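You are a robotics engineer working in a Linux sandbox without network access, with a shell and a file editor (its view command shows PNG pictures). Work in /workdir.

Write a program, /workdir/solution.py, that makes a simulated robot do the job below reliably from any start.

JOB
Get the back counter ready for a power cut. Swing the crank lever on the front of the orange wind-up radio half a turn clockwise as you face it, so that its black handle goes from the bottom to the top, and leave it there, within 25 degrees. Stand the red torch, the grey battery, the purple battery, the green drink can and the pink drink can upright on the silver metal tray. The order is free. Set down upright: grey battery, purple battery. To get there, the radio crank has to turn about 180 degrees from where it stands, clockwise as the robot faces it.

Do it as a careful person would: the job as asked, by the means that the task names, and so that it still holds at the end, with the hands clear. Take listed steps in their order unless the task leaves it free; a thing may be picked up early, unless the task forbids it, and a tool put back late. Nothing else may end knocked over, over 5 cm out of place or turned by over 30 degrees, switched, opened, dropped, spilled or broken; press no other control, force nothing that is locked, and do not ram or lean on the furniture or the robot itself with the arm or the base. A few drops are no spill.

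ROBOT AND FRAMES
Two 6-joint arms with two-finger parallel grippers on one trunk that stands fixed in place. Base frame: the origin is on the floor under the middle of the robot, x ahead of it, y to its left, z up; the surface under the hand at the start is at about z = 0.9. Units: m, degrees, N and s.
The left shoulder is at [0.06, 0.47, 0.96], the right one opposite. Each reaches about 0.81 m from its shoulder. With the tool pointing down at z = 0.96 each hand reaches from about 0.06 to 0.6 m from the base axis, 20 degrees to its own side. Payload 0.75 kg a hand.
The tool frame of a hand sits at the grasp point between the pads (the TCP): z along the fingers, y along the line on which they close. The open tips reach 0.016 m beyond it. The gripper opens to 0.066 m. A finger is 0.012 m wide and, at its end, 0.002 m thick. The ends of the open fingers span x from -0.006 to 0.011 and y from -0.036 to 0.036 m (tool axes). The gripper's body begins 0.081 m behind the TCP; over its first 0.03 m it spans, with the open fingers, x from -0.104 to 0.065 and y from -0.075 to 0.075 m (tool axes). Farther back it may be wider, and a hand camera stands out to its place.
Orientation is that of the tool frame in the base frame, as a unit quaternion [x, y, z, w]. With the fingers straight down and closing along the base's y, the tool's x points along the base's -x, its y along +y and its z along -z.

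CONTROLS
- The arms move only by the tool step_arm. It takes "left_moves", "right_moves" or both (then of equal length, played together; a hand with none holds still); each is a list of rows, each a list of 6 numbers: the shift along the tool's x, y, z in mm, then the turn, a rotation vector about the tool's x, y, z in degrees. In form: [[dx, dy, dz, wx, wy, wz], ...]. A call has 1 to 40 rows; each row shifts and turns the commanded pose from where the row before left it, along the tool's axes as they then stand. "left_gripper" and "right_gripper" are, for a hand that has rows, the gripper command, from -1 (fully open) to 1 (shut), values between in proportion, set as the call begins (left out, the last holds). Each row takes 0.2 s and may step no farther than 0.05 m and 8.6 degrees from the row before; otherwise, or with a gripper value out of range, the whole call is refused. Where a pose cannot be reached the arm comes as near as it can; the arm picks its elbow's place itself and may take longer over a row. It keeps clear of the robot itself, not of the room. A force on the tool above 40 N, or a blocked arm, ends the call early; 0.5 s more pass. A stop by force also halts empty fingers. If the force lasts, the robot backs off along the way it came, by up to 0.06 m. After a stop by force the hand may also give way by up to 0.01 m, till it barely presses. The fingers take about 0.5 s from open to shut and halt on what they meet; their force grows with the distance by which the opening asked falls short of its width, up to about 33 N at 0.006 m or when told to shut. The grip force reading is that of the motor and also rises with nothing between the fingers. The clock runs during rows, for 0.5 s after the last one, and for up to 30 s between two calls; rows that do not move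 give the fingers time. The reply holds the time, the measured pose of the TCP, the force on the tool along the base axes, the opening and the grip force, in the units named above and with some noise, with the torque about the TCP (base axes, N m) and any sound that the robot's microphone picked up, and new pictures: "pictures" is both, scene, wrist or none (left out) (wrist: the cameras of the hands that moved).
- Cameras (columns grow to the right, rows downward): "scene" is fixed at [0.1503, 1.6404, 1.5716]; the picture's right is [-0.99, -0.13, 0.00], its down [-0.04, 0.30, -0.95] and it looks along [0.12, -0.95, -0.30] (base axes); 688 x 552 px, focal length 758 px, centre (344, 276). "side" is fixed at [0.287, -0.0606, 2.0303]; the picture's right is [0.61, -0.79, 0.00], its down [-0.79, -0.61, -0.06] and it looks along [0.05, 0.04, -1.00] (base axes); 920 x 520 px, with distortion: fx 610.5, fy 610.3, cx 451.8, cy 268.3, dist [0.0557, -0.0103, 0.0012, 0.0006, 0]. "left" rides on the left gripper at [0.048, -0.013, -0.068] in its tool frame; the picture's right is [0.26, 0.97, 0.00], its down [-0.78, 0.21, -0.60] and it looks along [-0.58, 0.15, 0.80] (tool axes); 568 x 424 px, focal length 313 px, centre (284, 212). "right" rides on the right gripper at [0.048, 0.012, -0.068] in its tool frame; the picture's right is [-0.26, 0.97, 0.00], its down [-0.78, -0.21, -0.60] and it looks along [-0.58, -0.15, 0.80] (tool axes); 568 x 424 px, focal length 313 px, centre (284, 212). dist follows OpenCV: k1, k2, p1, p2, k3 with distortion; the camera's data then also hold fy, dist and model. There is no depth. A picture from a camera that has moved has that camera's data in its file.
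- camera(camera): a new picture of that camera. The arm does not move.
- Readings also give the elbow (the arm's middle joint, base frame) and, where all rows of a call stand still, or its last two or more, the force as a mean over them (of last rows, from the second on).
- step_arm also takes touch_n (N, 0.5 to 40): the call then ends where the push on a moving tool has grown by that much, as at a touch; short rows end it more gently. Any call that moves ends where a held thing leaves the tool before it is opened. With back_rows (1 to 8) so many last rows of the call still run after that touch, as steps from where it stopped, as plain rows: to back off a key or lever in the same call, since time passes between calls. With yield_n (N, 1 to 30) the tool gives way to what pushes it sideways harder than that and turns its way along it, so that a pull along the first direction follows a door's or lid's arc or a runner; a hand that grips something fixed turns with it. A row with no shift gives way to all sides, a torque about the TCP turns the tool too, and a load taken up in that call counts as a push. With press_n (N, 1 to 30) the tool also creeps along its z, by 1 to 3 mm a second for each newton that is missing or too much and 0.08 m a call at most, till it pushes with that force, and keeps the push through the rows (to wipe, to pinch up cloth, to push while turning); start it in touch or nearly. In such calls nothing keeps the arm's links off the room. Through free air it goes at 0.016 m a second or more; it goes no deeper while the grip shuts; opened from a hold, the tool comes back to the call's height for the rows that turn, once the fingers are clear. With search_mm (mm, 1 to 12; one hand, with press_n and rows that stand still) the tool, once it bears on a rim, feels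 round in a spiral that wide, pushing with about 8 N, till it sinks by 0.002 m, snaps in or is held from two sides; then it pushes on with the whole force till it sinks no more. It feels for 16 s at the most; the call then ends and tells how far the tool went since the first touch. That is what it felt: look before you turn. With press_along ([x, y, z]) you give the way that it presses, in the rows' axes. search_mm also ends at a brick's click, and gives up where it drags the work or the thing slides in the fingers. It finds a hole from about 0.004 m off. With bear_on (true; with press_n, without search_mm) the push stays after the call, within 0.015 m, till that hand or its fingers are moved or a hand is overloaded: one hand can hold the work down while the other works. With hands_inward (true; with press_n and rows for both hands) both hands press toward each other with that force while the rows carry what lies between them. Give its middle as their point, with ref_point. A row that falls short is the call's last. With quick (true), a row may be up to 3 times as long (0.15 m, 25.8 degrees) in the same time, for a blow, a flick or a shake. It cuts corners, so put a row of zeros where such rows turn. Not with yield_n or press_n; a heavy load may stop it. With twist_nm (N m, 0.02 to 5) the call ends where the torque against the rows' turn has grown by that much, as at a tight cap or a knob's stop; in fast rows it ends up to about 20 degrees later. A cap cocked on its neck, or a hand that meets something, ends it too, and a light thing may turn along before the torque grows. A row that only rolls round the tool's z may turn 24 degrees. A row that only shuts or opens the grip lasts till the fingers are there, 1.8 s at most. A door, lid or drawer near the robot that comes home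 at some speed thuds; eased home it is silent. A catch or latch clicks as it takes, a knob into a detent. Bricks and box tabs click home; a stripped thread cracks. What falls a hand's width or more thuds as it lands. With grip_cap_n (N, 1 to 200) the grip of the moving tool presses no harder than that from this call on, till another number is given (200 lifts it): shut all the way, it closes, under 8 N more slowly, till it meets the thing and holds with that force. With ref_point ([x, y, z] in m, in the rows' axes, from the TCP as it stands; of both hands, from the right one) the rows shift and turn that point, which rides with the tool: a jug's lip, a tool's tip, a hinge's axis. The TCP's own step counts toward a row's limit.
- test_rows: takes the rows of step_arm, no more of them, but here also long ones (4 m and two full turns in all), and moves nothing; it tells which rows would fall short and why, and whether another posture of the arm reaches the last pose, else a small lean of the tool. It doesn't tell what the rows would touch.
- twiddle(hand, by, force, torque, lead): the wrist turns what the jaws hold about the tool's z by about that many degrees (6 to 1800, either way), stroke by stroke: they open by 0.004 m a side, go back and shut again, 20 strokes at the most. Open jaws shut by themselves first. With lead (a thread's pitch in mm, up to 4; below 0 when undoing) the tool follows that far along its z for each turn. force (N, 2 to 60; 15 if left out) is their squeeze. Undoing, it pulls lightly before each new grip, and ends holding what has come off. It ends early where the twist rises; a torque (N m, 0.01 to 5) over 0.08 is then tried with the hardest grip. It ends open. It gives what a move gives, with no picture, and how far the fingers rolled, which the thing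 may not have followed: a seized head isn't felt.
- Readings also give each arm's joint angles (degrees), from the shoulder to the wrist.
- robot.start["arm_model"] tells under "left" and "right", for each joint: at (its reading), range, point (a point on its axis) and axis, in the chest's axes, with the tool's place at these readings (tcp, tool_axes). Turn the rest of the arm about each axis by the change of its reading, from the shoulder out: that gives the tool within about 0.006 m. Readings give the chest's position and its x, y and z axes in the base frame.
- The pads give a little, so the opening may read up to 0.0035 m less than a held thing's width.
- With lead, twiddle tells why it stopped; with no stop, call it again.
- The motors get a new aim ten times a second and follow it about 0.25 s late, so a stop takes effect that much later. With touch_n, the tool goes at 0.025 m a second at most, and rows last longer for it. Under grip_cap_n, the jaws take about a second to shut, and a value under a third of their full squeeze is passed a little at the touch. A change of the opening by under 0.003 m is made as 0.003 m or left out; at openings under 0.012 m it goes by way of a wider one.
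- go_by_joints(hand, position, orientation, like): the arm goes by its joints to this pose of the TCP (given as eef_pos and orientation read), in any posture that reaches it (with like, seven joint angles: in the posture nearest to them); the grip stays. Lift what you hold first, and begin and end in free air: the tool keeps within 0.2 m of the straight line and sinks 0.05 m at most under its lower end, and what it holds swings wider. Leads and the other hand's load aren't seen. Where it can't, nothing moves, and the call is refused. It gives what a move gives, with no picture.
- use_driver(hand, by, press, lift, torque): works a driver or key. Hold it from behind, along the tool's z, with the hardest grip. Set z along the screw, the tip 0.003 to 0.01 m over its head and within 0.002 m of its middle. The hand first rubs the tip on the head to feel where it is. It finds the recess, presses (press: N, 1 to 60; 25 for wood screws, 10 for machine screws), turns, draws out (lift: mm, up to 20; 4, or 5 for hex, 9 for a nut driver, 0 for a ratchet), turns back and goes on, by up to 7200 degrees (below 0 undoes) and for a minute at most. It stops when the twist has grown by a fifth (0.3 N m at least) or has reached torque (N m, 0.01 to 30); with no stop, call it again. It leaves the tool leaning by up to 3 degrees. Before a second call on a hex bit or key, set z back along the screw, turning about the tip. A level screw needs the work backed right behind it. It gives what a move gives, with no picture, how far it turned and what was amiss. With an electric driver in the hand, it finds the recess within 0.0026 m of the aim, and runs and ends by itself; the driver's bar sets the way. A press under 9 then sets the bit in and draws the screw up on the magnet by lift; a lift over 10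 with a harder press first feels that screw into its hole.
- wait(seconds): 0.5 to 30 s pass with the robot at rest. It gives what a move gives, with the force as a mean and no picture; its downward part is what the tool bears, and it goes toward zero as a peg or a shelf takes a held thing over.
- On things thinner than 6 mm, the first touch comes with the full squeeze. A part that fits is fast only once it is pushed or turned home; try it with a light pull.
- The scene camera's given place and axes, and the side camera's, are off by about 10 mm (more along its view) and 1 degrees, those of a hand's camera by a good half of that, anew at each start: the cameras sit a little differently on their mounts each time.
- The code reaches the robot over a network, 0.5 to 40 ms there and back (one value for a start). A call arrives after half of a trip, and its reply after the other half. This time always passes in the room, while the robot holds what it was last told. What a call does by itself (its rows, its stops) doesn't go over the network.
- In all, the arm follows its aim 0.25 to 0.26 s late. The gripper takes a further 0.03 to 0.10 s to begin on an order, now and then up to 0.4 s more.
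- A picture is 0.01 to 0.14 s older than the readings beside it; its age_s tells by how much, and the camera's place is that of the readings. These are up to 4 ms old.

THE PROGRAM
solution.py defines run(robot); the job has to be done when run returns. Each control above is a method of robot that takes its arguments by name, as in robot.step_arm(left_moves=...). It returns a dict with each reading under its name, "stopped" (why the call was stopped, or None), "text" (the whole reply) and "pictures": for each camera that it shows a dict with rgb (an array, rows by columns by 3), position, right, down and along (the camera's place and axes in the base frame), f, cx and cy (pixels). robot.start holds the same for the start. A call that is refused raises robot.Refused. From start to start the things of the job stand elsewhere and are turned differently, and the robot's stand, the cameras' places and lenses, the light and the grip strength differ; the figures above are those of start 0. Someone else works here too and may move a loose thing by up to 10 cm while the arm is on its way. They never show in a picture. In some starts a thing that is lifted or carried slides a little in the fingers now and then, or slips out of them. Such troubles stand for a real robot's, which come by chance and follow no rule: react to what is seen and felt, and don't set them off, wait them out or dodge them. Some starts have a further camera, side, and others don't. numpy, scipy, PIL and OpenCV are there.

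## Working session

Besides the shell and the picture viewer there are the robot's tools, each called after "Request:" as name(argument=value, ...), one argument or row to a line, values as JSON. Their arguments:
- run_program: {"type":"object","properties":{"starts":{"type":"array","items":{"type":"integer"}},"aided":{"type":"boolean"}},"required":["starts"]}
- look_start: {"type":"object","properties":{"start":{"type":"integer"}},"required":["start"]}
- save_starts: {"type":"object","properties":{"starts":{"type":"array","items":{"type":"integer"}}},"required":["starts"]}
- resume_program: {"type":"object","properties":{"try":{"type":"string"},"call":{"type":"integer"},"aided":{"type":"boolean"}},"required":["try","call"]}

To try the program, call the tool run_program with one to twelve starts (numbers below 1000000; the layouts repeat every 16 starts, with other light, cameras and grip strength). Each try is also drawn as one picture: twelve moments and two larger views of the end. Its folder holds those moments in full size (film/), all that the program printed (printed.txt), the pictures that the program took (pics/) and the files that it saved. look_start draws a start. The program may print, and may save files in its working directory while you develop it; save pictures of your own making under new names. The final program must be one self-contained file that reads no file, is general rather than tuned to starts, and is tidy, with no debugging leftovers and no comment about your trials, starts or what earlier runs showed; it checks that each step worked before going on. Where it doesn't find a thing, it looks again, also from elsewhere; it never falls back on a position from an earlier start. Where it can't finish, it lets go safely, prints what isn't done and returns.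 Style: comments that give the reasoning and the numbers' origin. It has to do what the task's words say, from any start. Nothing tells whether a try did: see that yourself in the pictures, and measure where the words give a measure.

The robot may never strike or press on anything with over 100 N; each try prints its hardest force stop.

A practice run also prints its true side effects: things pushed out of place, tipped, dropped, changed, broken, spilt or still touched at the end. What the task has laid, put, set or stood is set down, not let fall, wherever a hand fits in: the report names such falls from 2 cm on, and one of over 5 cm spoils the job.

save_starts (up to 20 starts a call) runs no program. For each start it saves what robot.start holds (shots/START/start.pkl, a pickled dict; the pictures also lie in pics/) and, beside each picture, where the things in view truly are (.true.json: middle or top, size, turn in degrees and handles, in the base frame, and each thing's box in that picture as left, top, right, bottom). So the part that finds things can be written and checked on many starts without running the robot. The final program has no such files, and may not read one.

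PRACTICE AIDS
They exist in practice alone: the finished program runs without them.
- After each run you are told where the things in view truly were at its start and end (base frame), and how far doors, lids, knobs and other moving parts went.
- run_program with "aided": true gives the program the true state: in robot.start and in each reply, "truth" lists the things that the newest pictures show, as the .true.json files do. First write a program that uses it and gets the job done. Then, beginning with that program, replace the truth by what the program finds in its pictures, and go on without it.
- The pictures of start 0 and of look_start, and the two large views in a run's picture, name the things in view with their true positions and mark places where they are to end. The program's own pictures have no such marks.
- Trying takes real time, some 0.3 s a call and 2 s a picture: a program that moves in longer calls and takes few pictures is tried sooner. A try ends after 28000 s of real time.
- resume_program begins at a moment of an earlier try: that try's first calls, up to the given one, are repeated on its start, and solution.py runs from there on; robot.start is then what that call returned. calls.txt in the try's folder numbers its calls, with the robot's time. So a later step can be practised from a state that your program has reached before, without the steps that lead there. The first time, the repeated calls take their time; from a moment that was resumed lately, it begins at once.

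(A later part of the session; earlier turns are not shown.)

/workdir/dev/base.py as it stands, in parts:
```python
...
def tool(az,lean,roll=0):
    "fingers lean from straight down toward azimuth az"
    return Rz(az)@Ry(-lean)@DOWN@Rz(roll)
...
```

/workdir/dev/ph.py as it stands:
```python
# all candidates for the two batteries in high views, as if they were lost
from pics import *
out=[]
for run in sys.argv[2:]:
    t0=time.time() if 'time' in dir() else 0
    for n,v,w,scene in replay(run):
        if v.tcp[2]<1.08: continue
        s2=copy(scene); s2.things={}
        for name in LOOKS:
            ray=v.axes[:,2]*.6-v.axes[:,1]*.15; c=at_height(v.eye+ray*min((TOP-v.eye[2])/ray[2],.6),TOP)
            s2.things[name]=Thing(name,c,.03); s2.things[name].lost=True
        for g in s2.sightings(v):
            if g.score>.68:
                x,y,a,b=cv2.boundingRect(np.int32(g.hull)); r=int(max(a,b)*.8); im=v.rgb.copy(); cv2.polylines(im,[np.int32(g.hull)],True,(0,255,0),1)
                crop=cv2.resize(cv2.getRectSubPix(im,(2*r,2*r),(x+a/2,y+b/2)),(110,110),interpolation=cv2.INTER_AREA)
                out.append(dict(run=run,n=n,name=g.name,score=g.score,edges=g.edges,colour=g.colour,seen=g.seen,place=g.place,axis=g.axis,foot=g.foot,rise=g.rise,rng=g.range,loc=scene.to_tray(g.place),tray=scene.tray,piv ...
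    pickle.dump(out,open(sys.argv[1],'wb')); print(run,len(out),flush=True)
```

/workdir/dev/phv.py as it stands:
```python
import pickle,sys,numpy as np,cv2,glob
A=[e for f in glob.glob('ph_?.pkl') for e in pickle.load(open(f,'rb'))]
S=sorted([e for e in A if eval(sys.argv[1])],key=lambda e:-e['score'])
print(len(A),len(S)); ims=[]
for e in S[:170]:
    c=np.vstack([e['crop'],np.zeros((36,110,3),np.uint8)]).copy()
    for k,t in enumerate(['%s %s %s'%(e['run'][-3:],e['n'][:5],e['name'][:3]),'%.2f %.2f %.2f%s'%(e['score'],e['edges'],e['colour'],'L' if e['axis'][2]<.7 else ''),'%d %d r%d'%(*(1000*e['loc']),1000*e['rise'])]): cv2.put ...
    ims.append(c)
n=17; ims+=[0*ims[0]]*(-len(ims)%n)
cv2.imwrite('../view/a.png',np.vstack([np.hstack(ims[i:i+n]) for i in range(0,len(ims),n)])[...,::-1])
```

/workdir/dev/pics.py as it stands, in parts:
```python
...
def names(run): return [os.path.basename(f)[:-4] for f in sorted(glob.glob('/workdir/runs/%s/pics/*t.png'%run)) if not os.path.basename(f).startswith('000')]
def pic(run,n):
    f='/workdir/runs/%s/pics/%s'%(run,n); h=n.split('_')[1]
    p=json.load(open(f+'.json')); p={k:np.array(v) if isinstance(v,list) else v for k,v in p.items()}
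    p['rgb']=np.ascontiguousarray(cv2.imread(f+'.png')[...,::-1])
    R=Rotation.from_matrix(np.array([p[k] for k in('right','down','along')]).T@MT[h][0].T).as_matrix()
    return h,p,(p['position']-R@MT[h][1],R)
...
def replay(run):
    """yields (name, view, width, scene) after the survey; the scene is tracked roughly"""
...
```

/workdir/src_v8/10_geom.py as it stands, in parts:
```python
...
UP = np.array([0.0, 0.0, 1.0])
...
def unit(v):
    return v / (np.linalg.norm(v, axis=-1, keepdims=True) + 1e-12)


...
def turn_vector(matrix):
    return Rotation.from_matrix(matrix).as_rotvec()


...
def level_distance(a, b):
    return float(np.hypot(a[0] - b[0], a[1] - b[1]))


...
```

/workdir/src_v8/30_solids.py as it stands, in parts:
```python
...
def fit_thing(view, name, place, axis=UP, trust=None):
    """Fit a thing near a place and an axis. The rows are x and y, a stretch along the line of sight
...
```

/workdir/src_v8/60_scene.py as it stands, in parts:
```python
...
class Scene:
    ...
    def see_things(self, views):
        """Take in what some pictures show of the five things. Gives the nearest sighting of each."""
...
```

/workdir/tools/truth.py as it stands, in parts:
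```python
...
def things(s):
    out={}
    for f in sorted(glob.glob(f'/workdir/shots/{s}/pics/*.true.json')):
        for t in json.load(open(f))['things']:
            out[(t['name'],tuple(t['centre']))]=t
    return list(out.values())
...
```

View /workdir/view/a.png

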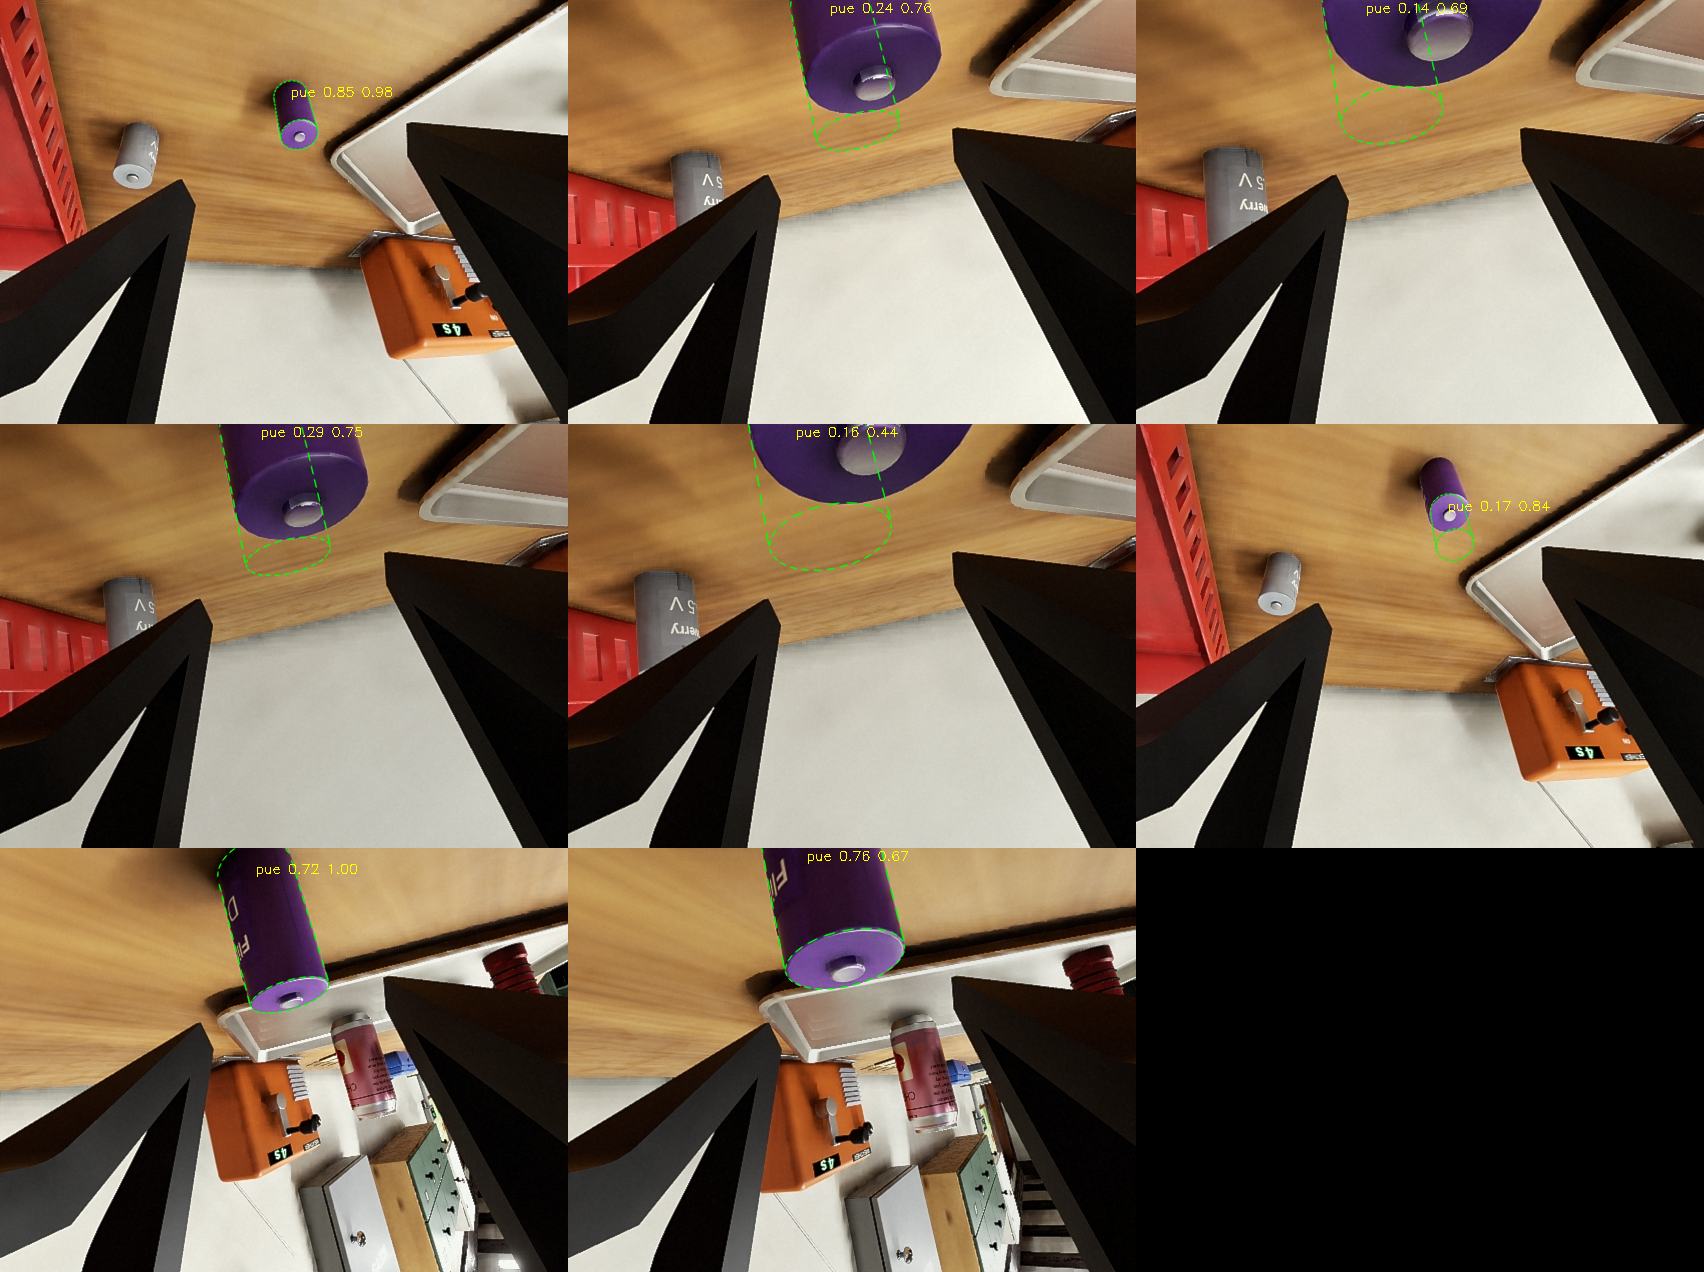

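```bash
cd /workdir/dev && cat > hv.py <<'E'
# hover pairs: score of the sighting from the lookout and of the check from above
from pics import *
out=[]
for run in sys.argv[2:]:
    N=names(run); P={n:pic(run,n) for n in N}; pair={}
    for a,b in zip(N,N[1:]):
        (h,_,(t,R)),(h2,_,(t2,R2))=P[a],P[b]
        if h==h2 and np.linalg.norm(turn_vector(R.T@R2))<.2 and .012<(t2-t)@unit(R[:,2]*[1,1,0])<.13 and abs(t2[2]-t[2])<.02 and t[2]<1.11: pair[a]=b
    last=None
    for n,v,w,scene in replay(run):
        if last and pair[last[0]]==n:
            g=last[1]; c=fit_thing(v,g.name,g.place,UP,.004)
            e=dict(run=run,n=last[0],name=g.name,lean=np.degrees(np.arccos(-v.tool[2,2])),s=g.score,e=g.edges,seen=g.seen,rise=g.rise,cs=c.score,ce=c.edges,cseen=c.seen,d=level_distance(c.place,g.place),jump=last[2],off=level_distance(g.place,v.tcp))
            out.append(e)
        last=None
        if n in pair:
            t2=P[pair[n]][2][0]; name=min(scene.things,key=lambda k:level_distance(scene.things[k].place,t2)); old=scene.things[name].place
            if level_distance(old,t2)>.04: continue
            g=scene.see_things([v]).get(name)
            if g: last=n,g,level_distance(old,g.place)
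            else: print('unseen',run,n,name)
        elif v.tcp[2]>1.1 and w>.05: scene.see_things([v])
    pickle.dump(out,open(sys.argv[1],'wb')); print(run,len(out),flush=True)
E
cat ../src/40_fixtures.py ../src/50_reach.py; sleep 420; cat /tmp/a.txt /tmp/b.txt
```

```text
# ---------------------------------------------------------------- tray, boxes and radio

# Colour, length, width and height of the tray and of the two boxes that a hand could meet.
BOXES = {"tray": ("grey", 0.39, 0.27, 0.018), "basket": ("red", 0.345, 0.255, 0.065),
         "cash box": ("blue", 0.168, 0.25, 0.085)}


def box_score(views, name, rows, margins):
    """For rows of (x, y, yaw): how much of the box's border shows its colour inside and another
    outside, summed over the views."""
    colour, length, width, height = BOXES[name]
    along, across = np.linspace(-0.43, 0.43, 10) * length, np.linspace(-0.4, 0.4, 7) * width
    border = np.array([(u, s * width / 2, 0, s) for s in (1, -1) for u in along]
                      + [(s * length / 2, v, s, 0) for s in (1, -1) for v in across])
    phase = np.exp(1j * rows[:, 2:3])
    centre = rows[:, :1] + 1j * rows[:, 1:2]
    edge, outward = centre + phase * (border[:, 0] + 1j * border[:, 1]), phase * (border[:, 2] + 1j * border[:, 3])
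    total = np.zeros(len(rows))
    for view in views:
        # The outline runs along the foot of the sides that face the camera and the top of the others.
        facing = ((view.eye[0] + 1j * view.eye[1] - edge) * outward.conj()).real > 0
        z = TOP + height * np.where(facing, name == "tray", 1.0)
        for margin in margins:
            inner, outer = (view.index(view.project(np.stack([p.real, p.imag, z], -1)))
                            for p in (edge - margin * outward, edge + margin * outward))
            contrast = np.float32(view.colours[colour][inner]) - view.colours[colour][outer]
            total += (view.free[inner] * view.free[outer] * contrast).mean(1) / len(margins)
        core = centre + 0.5 * (edge - centre)
        found, seen = view.colour_match(colour, np.stack([core.real, core.imag, 0 * z + TOP + height / 2], -1))
        total -= 0.5 * (seen - found)
    return total


def fit_box(views, name, near=None, within=0.0):
    """(score, (x, y, yaw)) of a box anywhere on the counter, or within some way of an earlier pose."""
    if near is None:
        rows = np.mgrid[0.32:0.8:0.025, -0.95:1.0:0.025, 0:np.pi:np.pi / 14].reshape(3, -1).T
        middles = np.c_[rows[:, :2], np.full(len(rows), TOP + 0.02)][:, None]
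        around = np.array([[0.05, 0, 0], [-0.05, 0, 0], [0, 0.05, 0], [0, -0.05, 0]])
        rows = rows[sum(view.colour_match(BOXES[name][0], middles + around)[0] for view in views) > 0.4]
    else:
        limits = within * np.array([1, 1, 5])
        rows = near + limits * np.mgrid[-1:1:13j, -1:1:13j, -1:1:9j].reshape(3, -1).T
    if not len(rows):
        return 0.0, None

    def score(rows, margins=(0.005, 0.012, 0.02)):
        # A side that is out of sight can't place the box, so it stays where it was in that respect.
        drift = 0 if near is None else (((rows - near) / limits) ** 2).sum(1)
        return box_score(views, name, rows, margins) - 0.03 * drift

    values = np.concatenate([score(part, [0.025]) for part in np.array_split(rows, 1 + len(rows) // 3000)])
    return max((maximise(score, seed, [0.015, 0.015, 0.1], 8, 128) for seed in peaks(rows, values + 9, 0.04, 3)),
               key=lambda result: result[0])


# The radio is bolted square to the counter. Its parts are given from the crank's pivot on its
# front, as measured in close pictures.
PIVOT_HEIGHT = 0.985
CRANK_RADIUS = 0.05
KNOB_DEPTH = 0.066      # from the front to the middle of the black handle
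HUB_FRONT, KNOB_FRONT, LEVER_FRONT, LEVER_HALF = 0.024, 0.074, 0.0226, 0.0092
KNOB = Solid([(0.0104, 0.0, 0.0104, 0.018)], [(0.0104, 0.0, 0, 0.5), (0.0104, 0.018, 1, 1.0)])
HUB = Solid([(0.0141, 0.0, 0.0141, 0.01)], [(0.0141, 0.01, 1, 1.0)])
PANELS = [(-0.038, 0.0312, 0.0725, 0.0915),     # display: y from and to, z from and to
          (0.0694, 0.1326, 0.0826, 0.094),      # name plate
          (0.08, 0.14, -0.0726, 0.0008)]        # grille
ORANGE_SPOTS = np.array([[0, y, z] for y in (-0.055, -0.03, 0.035, 0.06) for z in (-0.06, -0.03, 0.03, 0.055)]
                        + [[0, y, 0.018] for y in (0.085, 0.125)] + [[0, 0.05, 0.085], [0, -0.052, 0.08]])


def crank_arm(degrees):
    """From the pivot toward the handle; 0 is down, and clockwise as the robot faces it passes +y."""
    angle = np.radians(degrees)
    return np.stack([0 * angle, np.sin(angle), -np.cos(angle)], -1)


def handle_offset(degrees):
    return CRANK_RADIUS * crank_arm(degrees) - [KNOB_DEPTH, 0, 0]


def radio_colours(view, pivot, axes):
    """High where the front is orange, and its panels and what lies beside it aren't."""
    def orange(local):
        found, seen = view.colour_match("orange", pivot[:, None] + np.asarray(local, float) @ axes)
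        return found + 0.3 * (1 - seen)

    beyond = [[0.04, y, z] for y in (-0.13, 0.2) for z in (-0.04, 0.04)] + [[0, y, -0.105] for y in (-0.03, 0.1)]
    total = orange(ORANGE_SPOTS) - 0.5 * orange(beyond) - 0.3 * orange([[-HUB_FRONT, 0, 0]])
    for y0, y1, z0, z1 in PANELS:
        total -= 0.2 * orange([[0, y0 + t * (y1 - y0), (z0 + z1) / 2] for t in (0.15, 0.5, 0.85)])
    return total


def radio_outline(view, pivot, axes, angle):
    """Points, tangents and weights of the panels' borders, the hub, the lever and the handle."""
    corners = np.array([[[0, y0, z0], [0, y1, z0], [0, y1, z1], [0, y0, z1]] for y0, y1, z0, z1 in PANELS])
    lines = np.roll(corners, -1, 1) - corners
    local = (corners + np.linspace(0.1, 0.9, 5)[:, None, None, None] * lines).reshape(-1, 3)
    parts = [(pivot[:, None] + local @ axes, np.tile(lines.reshape(-1, 3) / 5, (5, 1)) @ axes,
              np.full((len(pivot), len(local)), 0.7))]
    out = -axes[:, 0]
    arm, side = ((crank_arm(a)[:, None] @ axes)[:, 0] for a in (angle, angle + 90))
    parts.append(HUB.outline(view.eye, pivot + (HUB_FRONT - HUB.height) * out, out))
    parts.append(KNOB.outline(view.eye, pivot + CRANK_RADIUS * arm + (KNOB_FRONT - KNOB.height) * out, out))
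    reach = np.linspace(0.017, 0.037, 6)[:, None]
    for s in (1, -1):
        line = (pivot + LEVER_FRONT * out + s * LEVER_HALF * side)[:, None] + reach * arm[:, None]
        parts.append((line, 0 * line + 0.004 * arm[:, None], np.ones(line.shape[:2])))
    return [np.concatenate(x, 1) for x in zip(*parts)]


class RadioSighting:
    """The radio in one picture, looked for anywhere or within `trust` of a known pivot.

    place:   its pivot, with the camera's tilt taken out.
    handle:  the black handle as it appears from the hand.
    angle:   the crank's angle against the radio's own panels.
    """

    def __init__(self, view, near=None, trust=0.01):
        seed = near
        if near is None:
            grid = np.mgrid[0.55:0.85:0.012, -0.45:0.45:0.008, -0.032:0.033:0.008].reshape(3, -1).T + PIVOT_HEIGHT * UP
            seed = grid[radio_colours(view, grid, np.eye(3)).argmax()]
        shrink = int(CRANK_RADIUS * view.focal / np.linalg.norm(seed - view.eye) > 50)

        def poses(rows):
            pivot, axes = rows[:, :3], Rotation.from_rotvec(rows[:, 3:6]).as_matrix().transpose(0, 2, 1)
            handle = pivot + (handle_offset(rows[:, 6])[:, None] @ axes)[:, 0]
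            return pivot, axes, handle, view.tcp + (axes @ (pivot - view.tcp)[..., None])[..., 0]

        def score(rows, shrink, wide):
            pivot, axes, handle, place = poses(rows)
            edges, seen = view.edge_match(*radio_outline(view, pivot, axes, rows[:, 6]), shrink, wide)
            black = view.colour_match("black", handle[:, None] + 0.005 * np.r_[np.eye(3), -np.eye(3)])[0]
            odd = (rows[:, 3:6] ** 2).sum(1) / view.doubt ** 2 + ((place[:, 2] - PIVOT_HEIGHT) / 0.01) ** 2
            if near is not None:
                odd += ((place - near)[:, :2] ** 2).sum(1) / trust ** 2
            return edges + 0.3 * (1 - seen) + 0.3 * radio_colours(view, pivot, axes) + 0.15 * black - PRIOR * odd

        # Every eighth of a turn is tried, so the angle doesn't depend on what the hand believes it did.
        results = [(0.0, np.array([*seed, 0, 0, 0, angle])) for angle in range(0, 360, 45)]
        for keep, level, wide, spread in ((8, shrink, True, [0.01, 0.007, 0.007, 0.03, 0.03, 0.03, 15]),
                                          (3, 0, True, [0.004, 0.002, 0.002, 0.02, 0.02, 0.02, 8]),
                                          (3, 0, False, [0.002, 0.001, 0.001, 0.02, 0.02, 0.02, 4])):
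            results = [maximise(lambda rows: score(rows, level, wide), row, spread, 9) for _, row in results[:keep]]
            results.sort(key=lambda result: -result[0])
        row = results[0][1]
        pivot, axes, handle, place = poses(row[None])
        edges, seen = view.edge_match(*radio_outline(view, pivot, axes, row[None, 6]), 0, False)
        self.score = float(edges[0]) / max(float(seen[0]), 0.5)
        self.angle = (row[6] + 90) % 360 - 90
        self.handle, self.place = handle[0], at_height(place[0], PIVOT_HEIGHT)
        self.view, self.tilt, self.error = view, -row[3:6], place_error(view, pivot[0])

# ---------------------------------------------------------------- reach and clearance

SAG = 0.008     # how far under its aim a moving hand may well be


def risk(gap):
    """Cost of a gap: 1 at a touch, and falling by e with each usual error of the hand's place."""
    return np.exp(np.minimum(-gap / 0.008, 6))


def arm_shape(hand, poses):
    """Elbow and wrist for tool poses, and how much reach is left (m; a joint's degree counts 2 mm)."""
    x, y, z = np.moveaxis(tool_axes(poses * [1, 1, 1, 1, 1, 0]), -1, 0)
    wrist = poses[..., :3] - WRIST_TO_TCP * z
    span, (elbow, angles) = wrist - SHOULDER[hand], elbow_for(hand, wrist)
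    length, forearm, side = np.linalg.norm(span, axis=-1), unit(wrist - elbow), unit(np.cross(UP, span))
    bend = np.degrees(np.arccos(np.clip((forearm * z).sum(-1), -1, 1)))
    swivel = np.degrees(np.arctan2((z * side).sum(-1), (z * np.cross(side, forearm)).sum(-1)))
    roll = np.degrees(np.arctan2((forearm * y).sum(-1), -(forearm * x).sum(-1))) + poses[..., 5]
    # The wrist also keeps away from being straight, where it would have to flip over.
    degrees = np.min([81 - np.degrees(angles[..., 0]), 126 - bend, bend - 5, 125 - abs(swivel), 175 - abs(roll)], 0)
    # Near a straight elbow, its friction reads as a force that can stop the arm in free air.
    short = UPPER_ARM + FOREARM - 0.002 - length
    spare = np.min([2 * short, 0.6 * short, span[..., 0] - 0.03, length - 0.15, 0.002 * degrees], 0)
    return elbow, wrist, spare


def stretch(hand, poses):
    """From the shoulder to the wrist."""
    return np.linalg.norm(backed(poses, WRIST_TO_TCP)[..., :3] - SHOULDER[hand], axis=-1)


def braced(hand, pose, force, lead=(0, 0)):
    """The (point, axes) to command so that the tool, held at a pose, pushes with a force. The joints
    give way like springs; their N m a radian are fitted to the lag that the readings show. The
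    shoulder and the elbow are sent further by their `lead`."""
    point, axes = pose[:3], tool_axes(pose)
    elbow, wrist, _ = arm_shape(hand, pose)
    shoulder, (forearm, hinge, _) = SHOULDER[hand], wrist_joints(hand, point, axes).T
    side = unit(np.cross(UP, wrist - shoulder))
    for joint, axis, stiffness, extra in ((wrist, hinge, 60, 0), (wrist, forearm, 60, 0), (elbow, side, 250, lead[1]),
                                          (shoulder, side, 190, lead[0]), (shoulder, UP, 210, 0)):
        give = turn(axis * (np.cross(pose[:3] - joint, force) @ axis / stiffness + extra))
        point, axes = joint + give @ (point - joint), give @ axes
    return point, axes


def hand_balls(hand, width):
    """Balls (x, y, z, radius in the tool frame) that cover the fingers, the body and the camera."""
    finger = [(0.002, 0.002, 0.009, 0.006), (0.001, 0.005, -0.005, 0.01), (0, 0.008, -0.022, 0.015),
              (0, 0.015, -0.042, 0.021), (0, 0.02, -0.065, 0.025)]
    body = [(-0.008, 0.055, -0.1, 0.024), (0.016, 0.055, -0.1, 0.022), (0, 0.025, -0.105, 0.03)]
    return np.array([(x, s * (width / 2 + y), z, r) for x, y, z, r in finger for s in (1, -1)]
                    + [(x, s * y, z, r) for x, y, z, r in body for s in (1, -1)]
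                    + [(0.053, 0.013 * INWARD[hand], -0.076, 0.016), (0.042, 0.013 * INWARD[hand], -0.1, 0.016),
                       (-0.082, 0, -0.103, 0.03), (-0.065, 0, -0.12, 0.028), (-0.035, 0, -0.13, 0.025),
                       (0, 0, -0.135, 0.035), (0, 0, -0.165, 0.035), (0, 0, -0.2, 0.035)])


def prism(middle, half=(0, 0), radius=0.0, bottom=0.0, top=TOP, yaw=0.0):
    """An upright obstacle: a rectangle grown by a radius."""
    return (float(middle[0]), float(middle[1]), yaw, *half, radius, bottom, top)


def level_gap(obstacle, x, y):
    """Level distance from places to a prism's outline."""
    middle_x, middle_y, yaw, half_x, half_y, radius = np.float32(obstacle[:6])
    u, v = x - middle_x, y - middle_y
    if half_x or half_y:
        u, v = (np.maximum(abs(u * np.cos(yaw) + v * np.sin(yaw)) - half_x, 0),
                np.maximum(abs(v * np.cos(yaw) - u * np.sin(yaw)) - half_y, 0))
    return np.sqrt(u * u + v * v) - radius


class Sweep:
    """The room that an arm takes at many poses."""

    def __init__(self, hand, poses, balls):
        tcp, axes = poses[..., :3], tool_axes(poses)
        elbow, wrist, self.spare = arm_shape(hand, poses)
        forearm = wrist[..., None, :] + np.linspace(0.15, 1, 7)[:, None] * (elbow - wrist)[..., None, :]
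        centres = np.concatenate([tcp[..., None, :] + balls[:, :3] @ np.swapaxes(axes, -1, -2), forearm], -2)
        self.x, self.y, self.z = np.ascontiguousarray(np.moveaxis(centres, -1, 0), np.float32)
        self.radii = np.float32(np.r_[balls[:, 3], np.full(7, 0.035)])

    def gap(self, obstacle):
        """Least distance to a prism, for each pose."""
        bottom, top = np.float32(obstacle[6:])
        level, over = level_gap(obstacle, self.x, self.y), np.maximum(self.z - top, bottom - self.z)
        outside = np.sqrt(np.maximum(level, 0) ** 2 + np.maximum(over, 0) ** 2)
        return (outside + np.minimum(np.maximum(level, over), 0) - self.radii).min(-1)

    def cost(self, obstacles):
        return risk(self.spare) + sum(risk(self.gap(obstacle)) for obstacle in obstacles)


def to_polar(hand, poses):
    """Poses as (radius, bearing, z, azimuth less bearing, lean, roll) about the arm's shoulder.
    Straight lines in these numbers are what the arm does most easily."""
    span = poses[..., :3] - SHOULDER[hand]
    polar = poses.copy()
    polar[..., 0], polar[..., 1] = np.hypot(span[..., 0], span[..., 1]), heading(span)
    polar[..., 3] -= polar[..., 1]
    return polar


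def from_polar(hand, polar):
    poses, bearing = np.array(polar, float), np.radians(np.asarray(polar)[..., 1])
    poses[..., 3] += poses[..., 1]
    poses[..., :2] = SHOULDER[hand][:2] + poses[..., :1] * np.stack([np.cos(bearing), np.sin(bearing)], -1)
    return poses


def within_reach(hand, poses):
    """The poses, each nudged as little as will do to be one that the arm reaches."""
    polar, nudges = to_polar(hand, poses), np.r_[np.eye(6), -np.eye(6)] * [0.002, 0, 0, 0.5, 0.5, 1]
    for _ in range(80):
        short = arm_shape(hand, from_polar(hand, polar))[2] < 0
        if not short.any():
            break
        polar[short] += nudges[arm_shape(hand, from_polar(hand, polar[short, None] + nudges))[2].argmax(1)]
    return from_polar(hand, polar)


def find_route(hand, start, goal, balls, obstacles, edge=None):
    """Poses from start to goal by way of two free corners. For a load, the counter's edge is given:
    it stays behind that and low where it can, so that it comes to no harm if it slips."""
    ends = to_polar(hand, np.array([start, goal]))
    metres = np.array([1, np.radians(ends[:, 0].mean()), 1, 0.002, 0.002, 0.001])

    def routes(rows, count):
        corners = ends[0] + np.array([[0], [0.2], [0.8], [1]]) * (ends[1] - ends[0]) + np.zeros((len(rows), 1, 1))
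        corners[:, 1:3, :5] += rows.reshape(-1, 2, 5) / metres[:5]
        corners[..., 2] = np.maximum(corners[..., 2], ends[:, 2].min())
        legs = corners[:, :3, None] + np.linspace(0, 1, count + 1)[1:, None] * np.diff(corners, axis=1)[:, :, None]
        lengths = np.linalg.norm(np.diff(corners, axis=1) * metres, axis=-1)
        return from_polar(hand, legs.reshape(len(rows), -1, 6)), np.repeat(lengths / count, count, 1)

    def score(rows):
        poses, steps = routes(rows, 9)
        cost = Sweep(hand, shifted(poses, -SAG * UP), balls).cost(obstacles)
        if edge is not None:
            cost += 0.25 * ramp(poses[..., 2] - ends[:, 2].max(), 0, 0.04) + 0.4 * ramp(poses[..., 0] - edge, 0.07, 0)
        return -cost.max(1) - ((cost + 0.02) * steps).sum(1) / 0.05

    spread = np.tile([0.04, 0.04, 0.03, 0.02, 0.01], 2)
    searches = [maximise(score, np.tile([inward, 0, up, 0, 0], 2), spread, 8, 64)
                for inward, up in ((0, 0), (-0.04, 0.1))]
    row = max([(score(np.zeros((1, 10)))[0] + 0.05, np.zeros(10)), *searches], key=lambda result: result[0])[1]
    return routes(row[None], 9)[0][0]
032_start129 127
032_start124 168
032_start125 204
032_start126 250
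032_start127 289
032_start130 327
032_start133 363
032_start135 399
031_start112 35
031_start113 81
031_start114 119
031_start115 162
031_start116 199
031_start117 238
031_start118 282
031_start119 317
031_start120 356
031_start121 393
```

```bash
cd /workdir/dev && export OMP_NUM_THREADS=1 OPENBLAS_NUM_THREADS=1; while pgrep -f "ph.py" >/dev/null; do sleep 5; done; 
(python hv.py hv_a.pkl $(cd ../runs; ls -d 032_*) > /tmp/a.txt 2>&1 &) ; (python hv.py hv_b.pkl $(cd ../runs; ls -d 031_*) > /tmp/b.txt 2>&1 &)
python phv.py "e['name']=='grey battery' and e['axis'][2]>.7 and e['score']<1.0"; cp ../view/a.png ../view/b.png; python phv.py "e['axis'][2]<.7"; cp ../view/a.png ../view/c.png;  python phv.py "e['name']!='grey battery' and e['axis'][2]>.7 and e['score']<.88"
```

```text
1039 101
1039 128
1039 161
```

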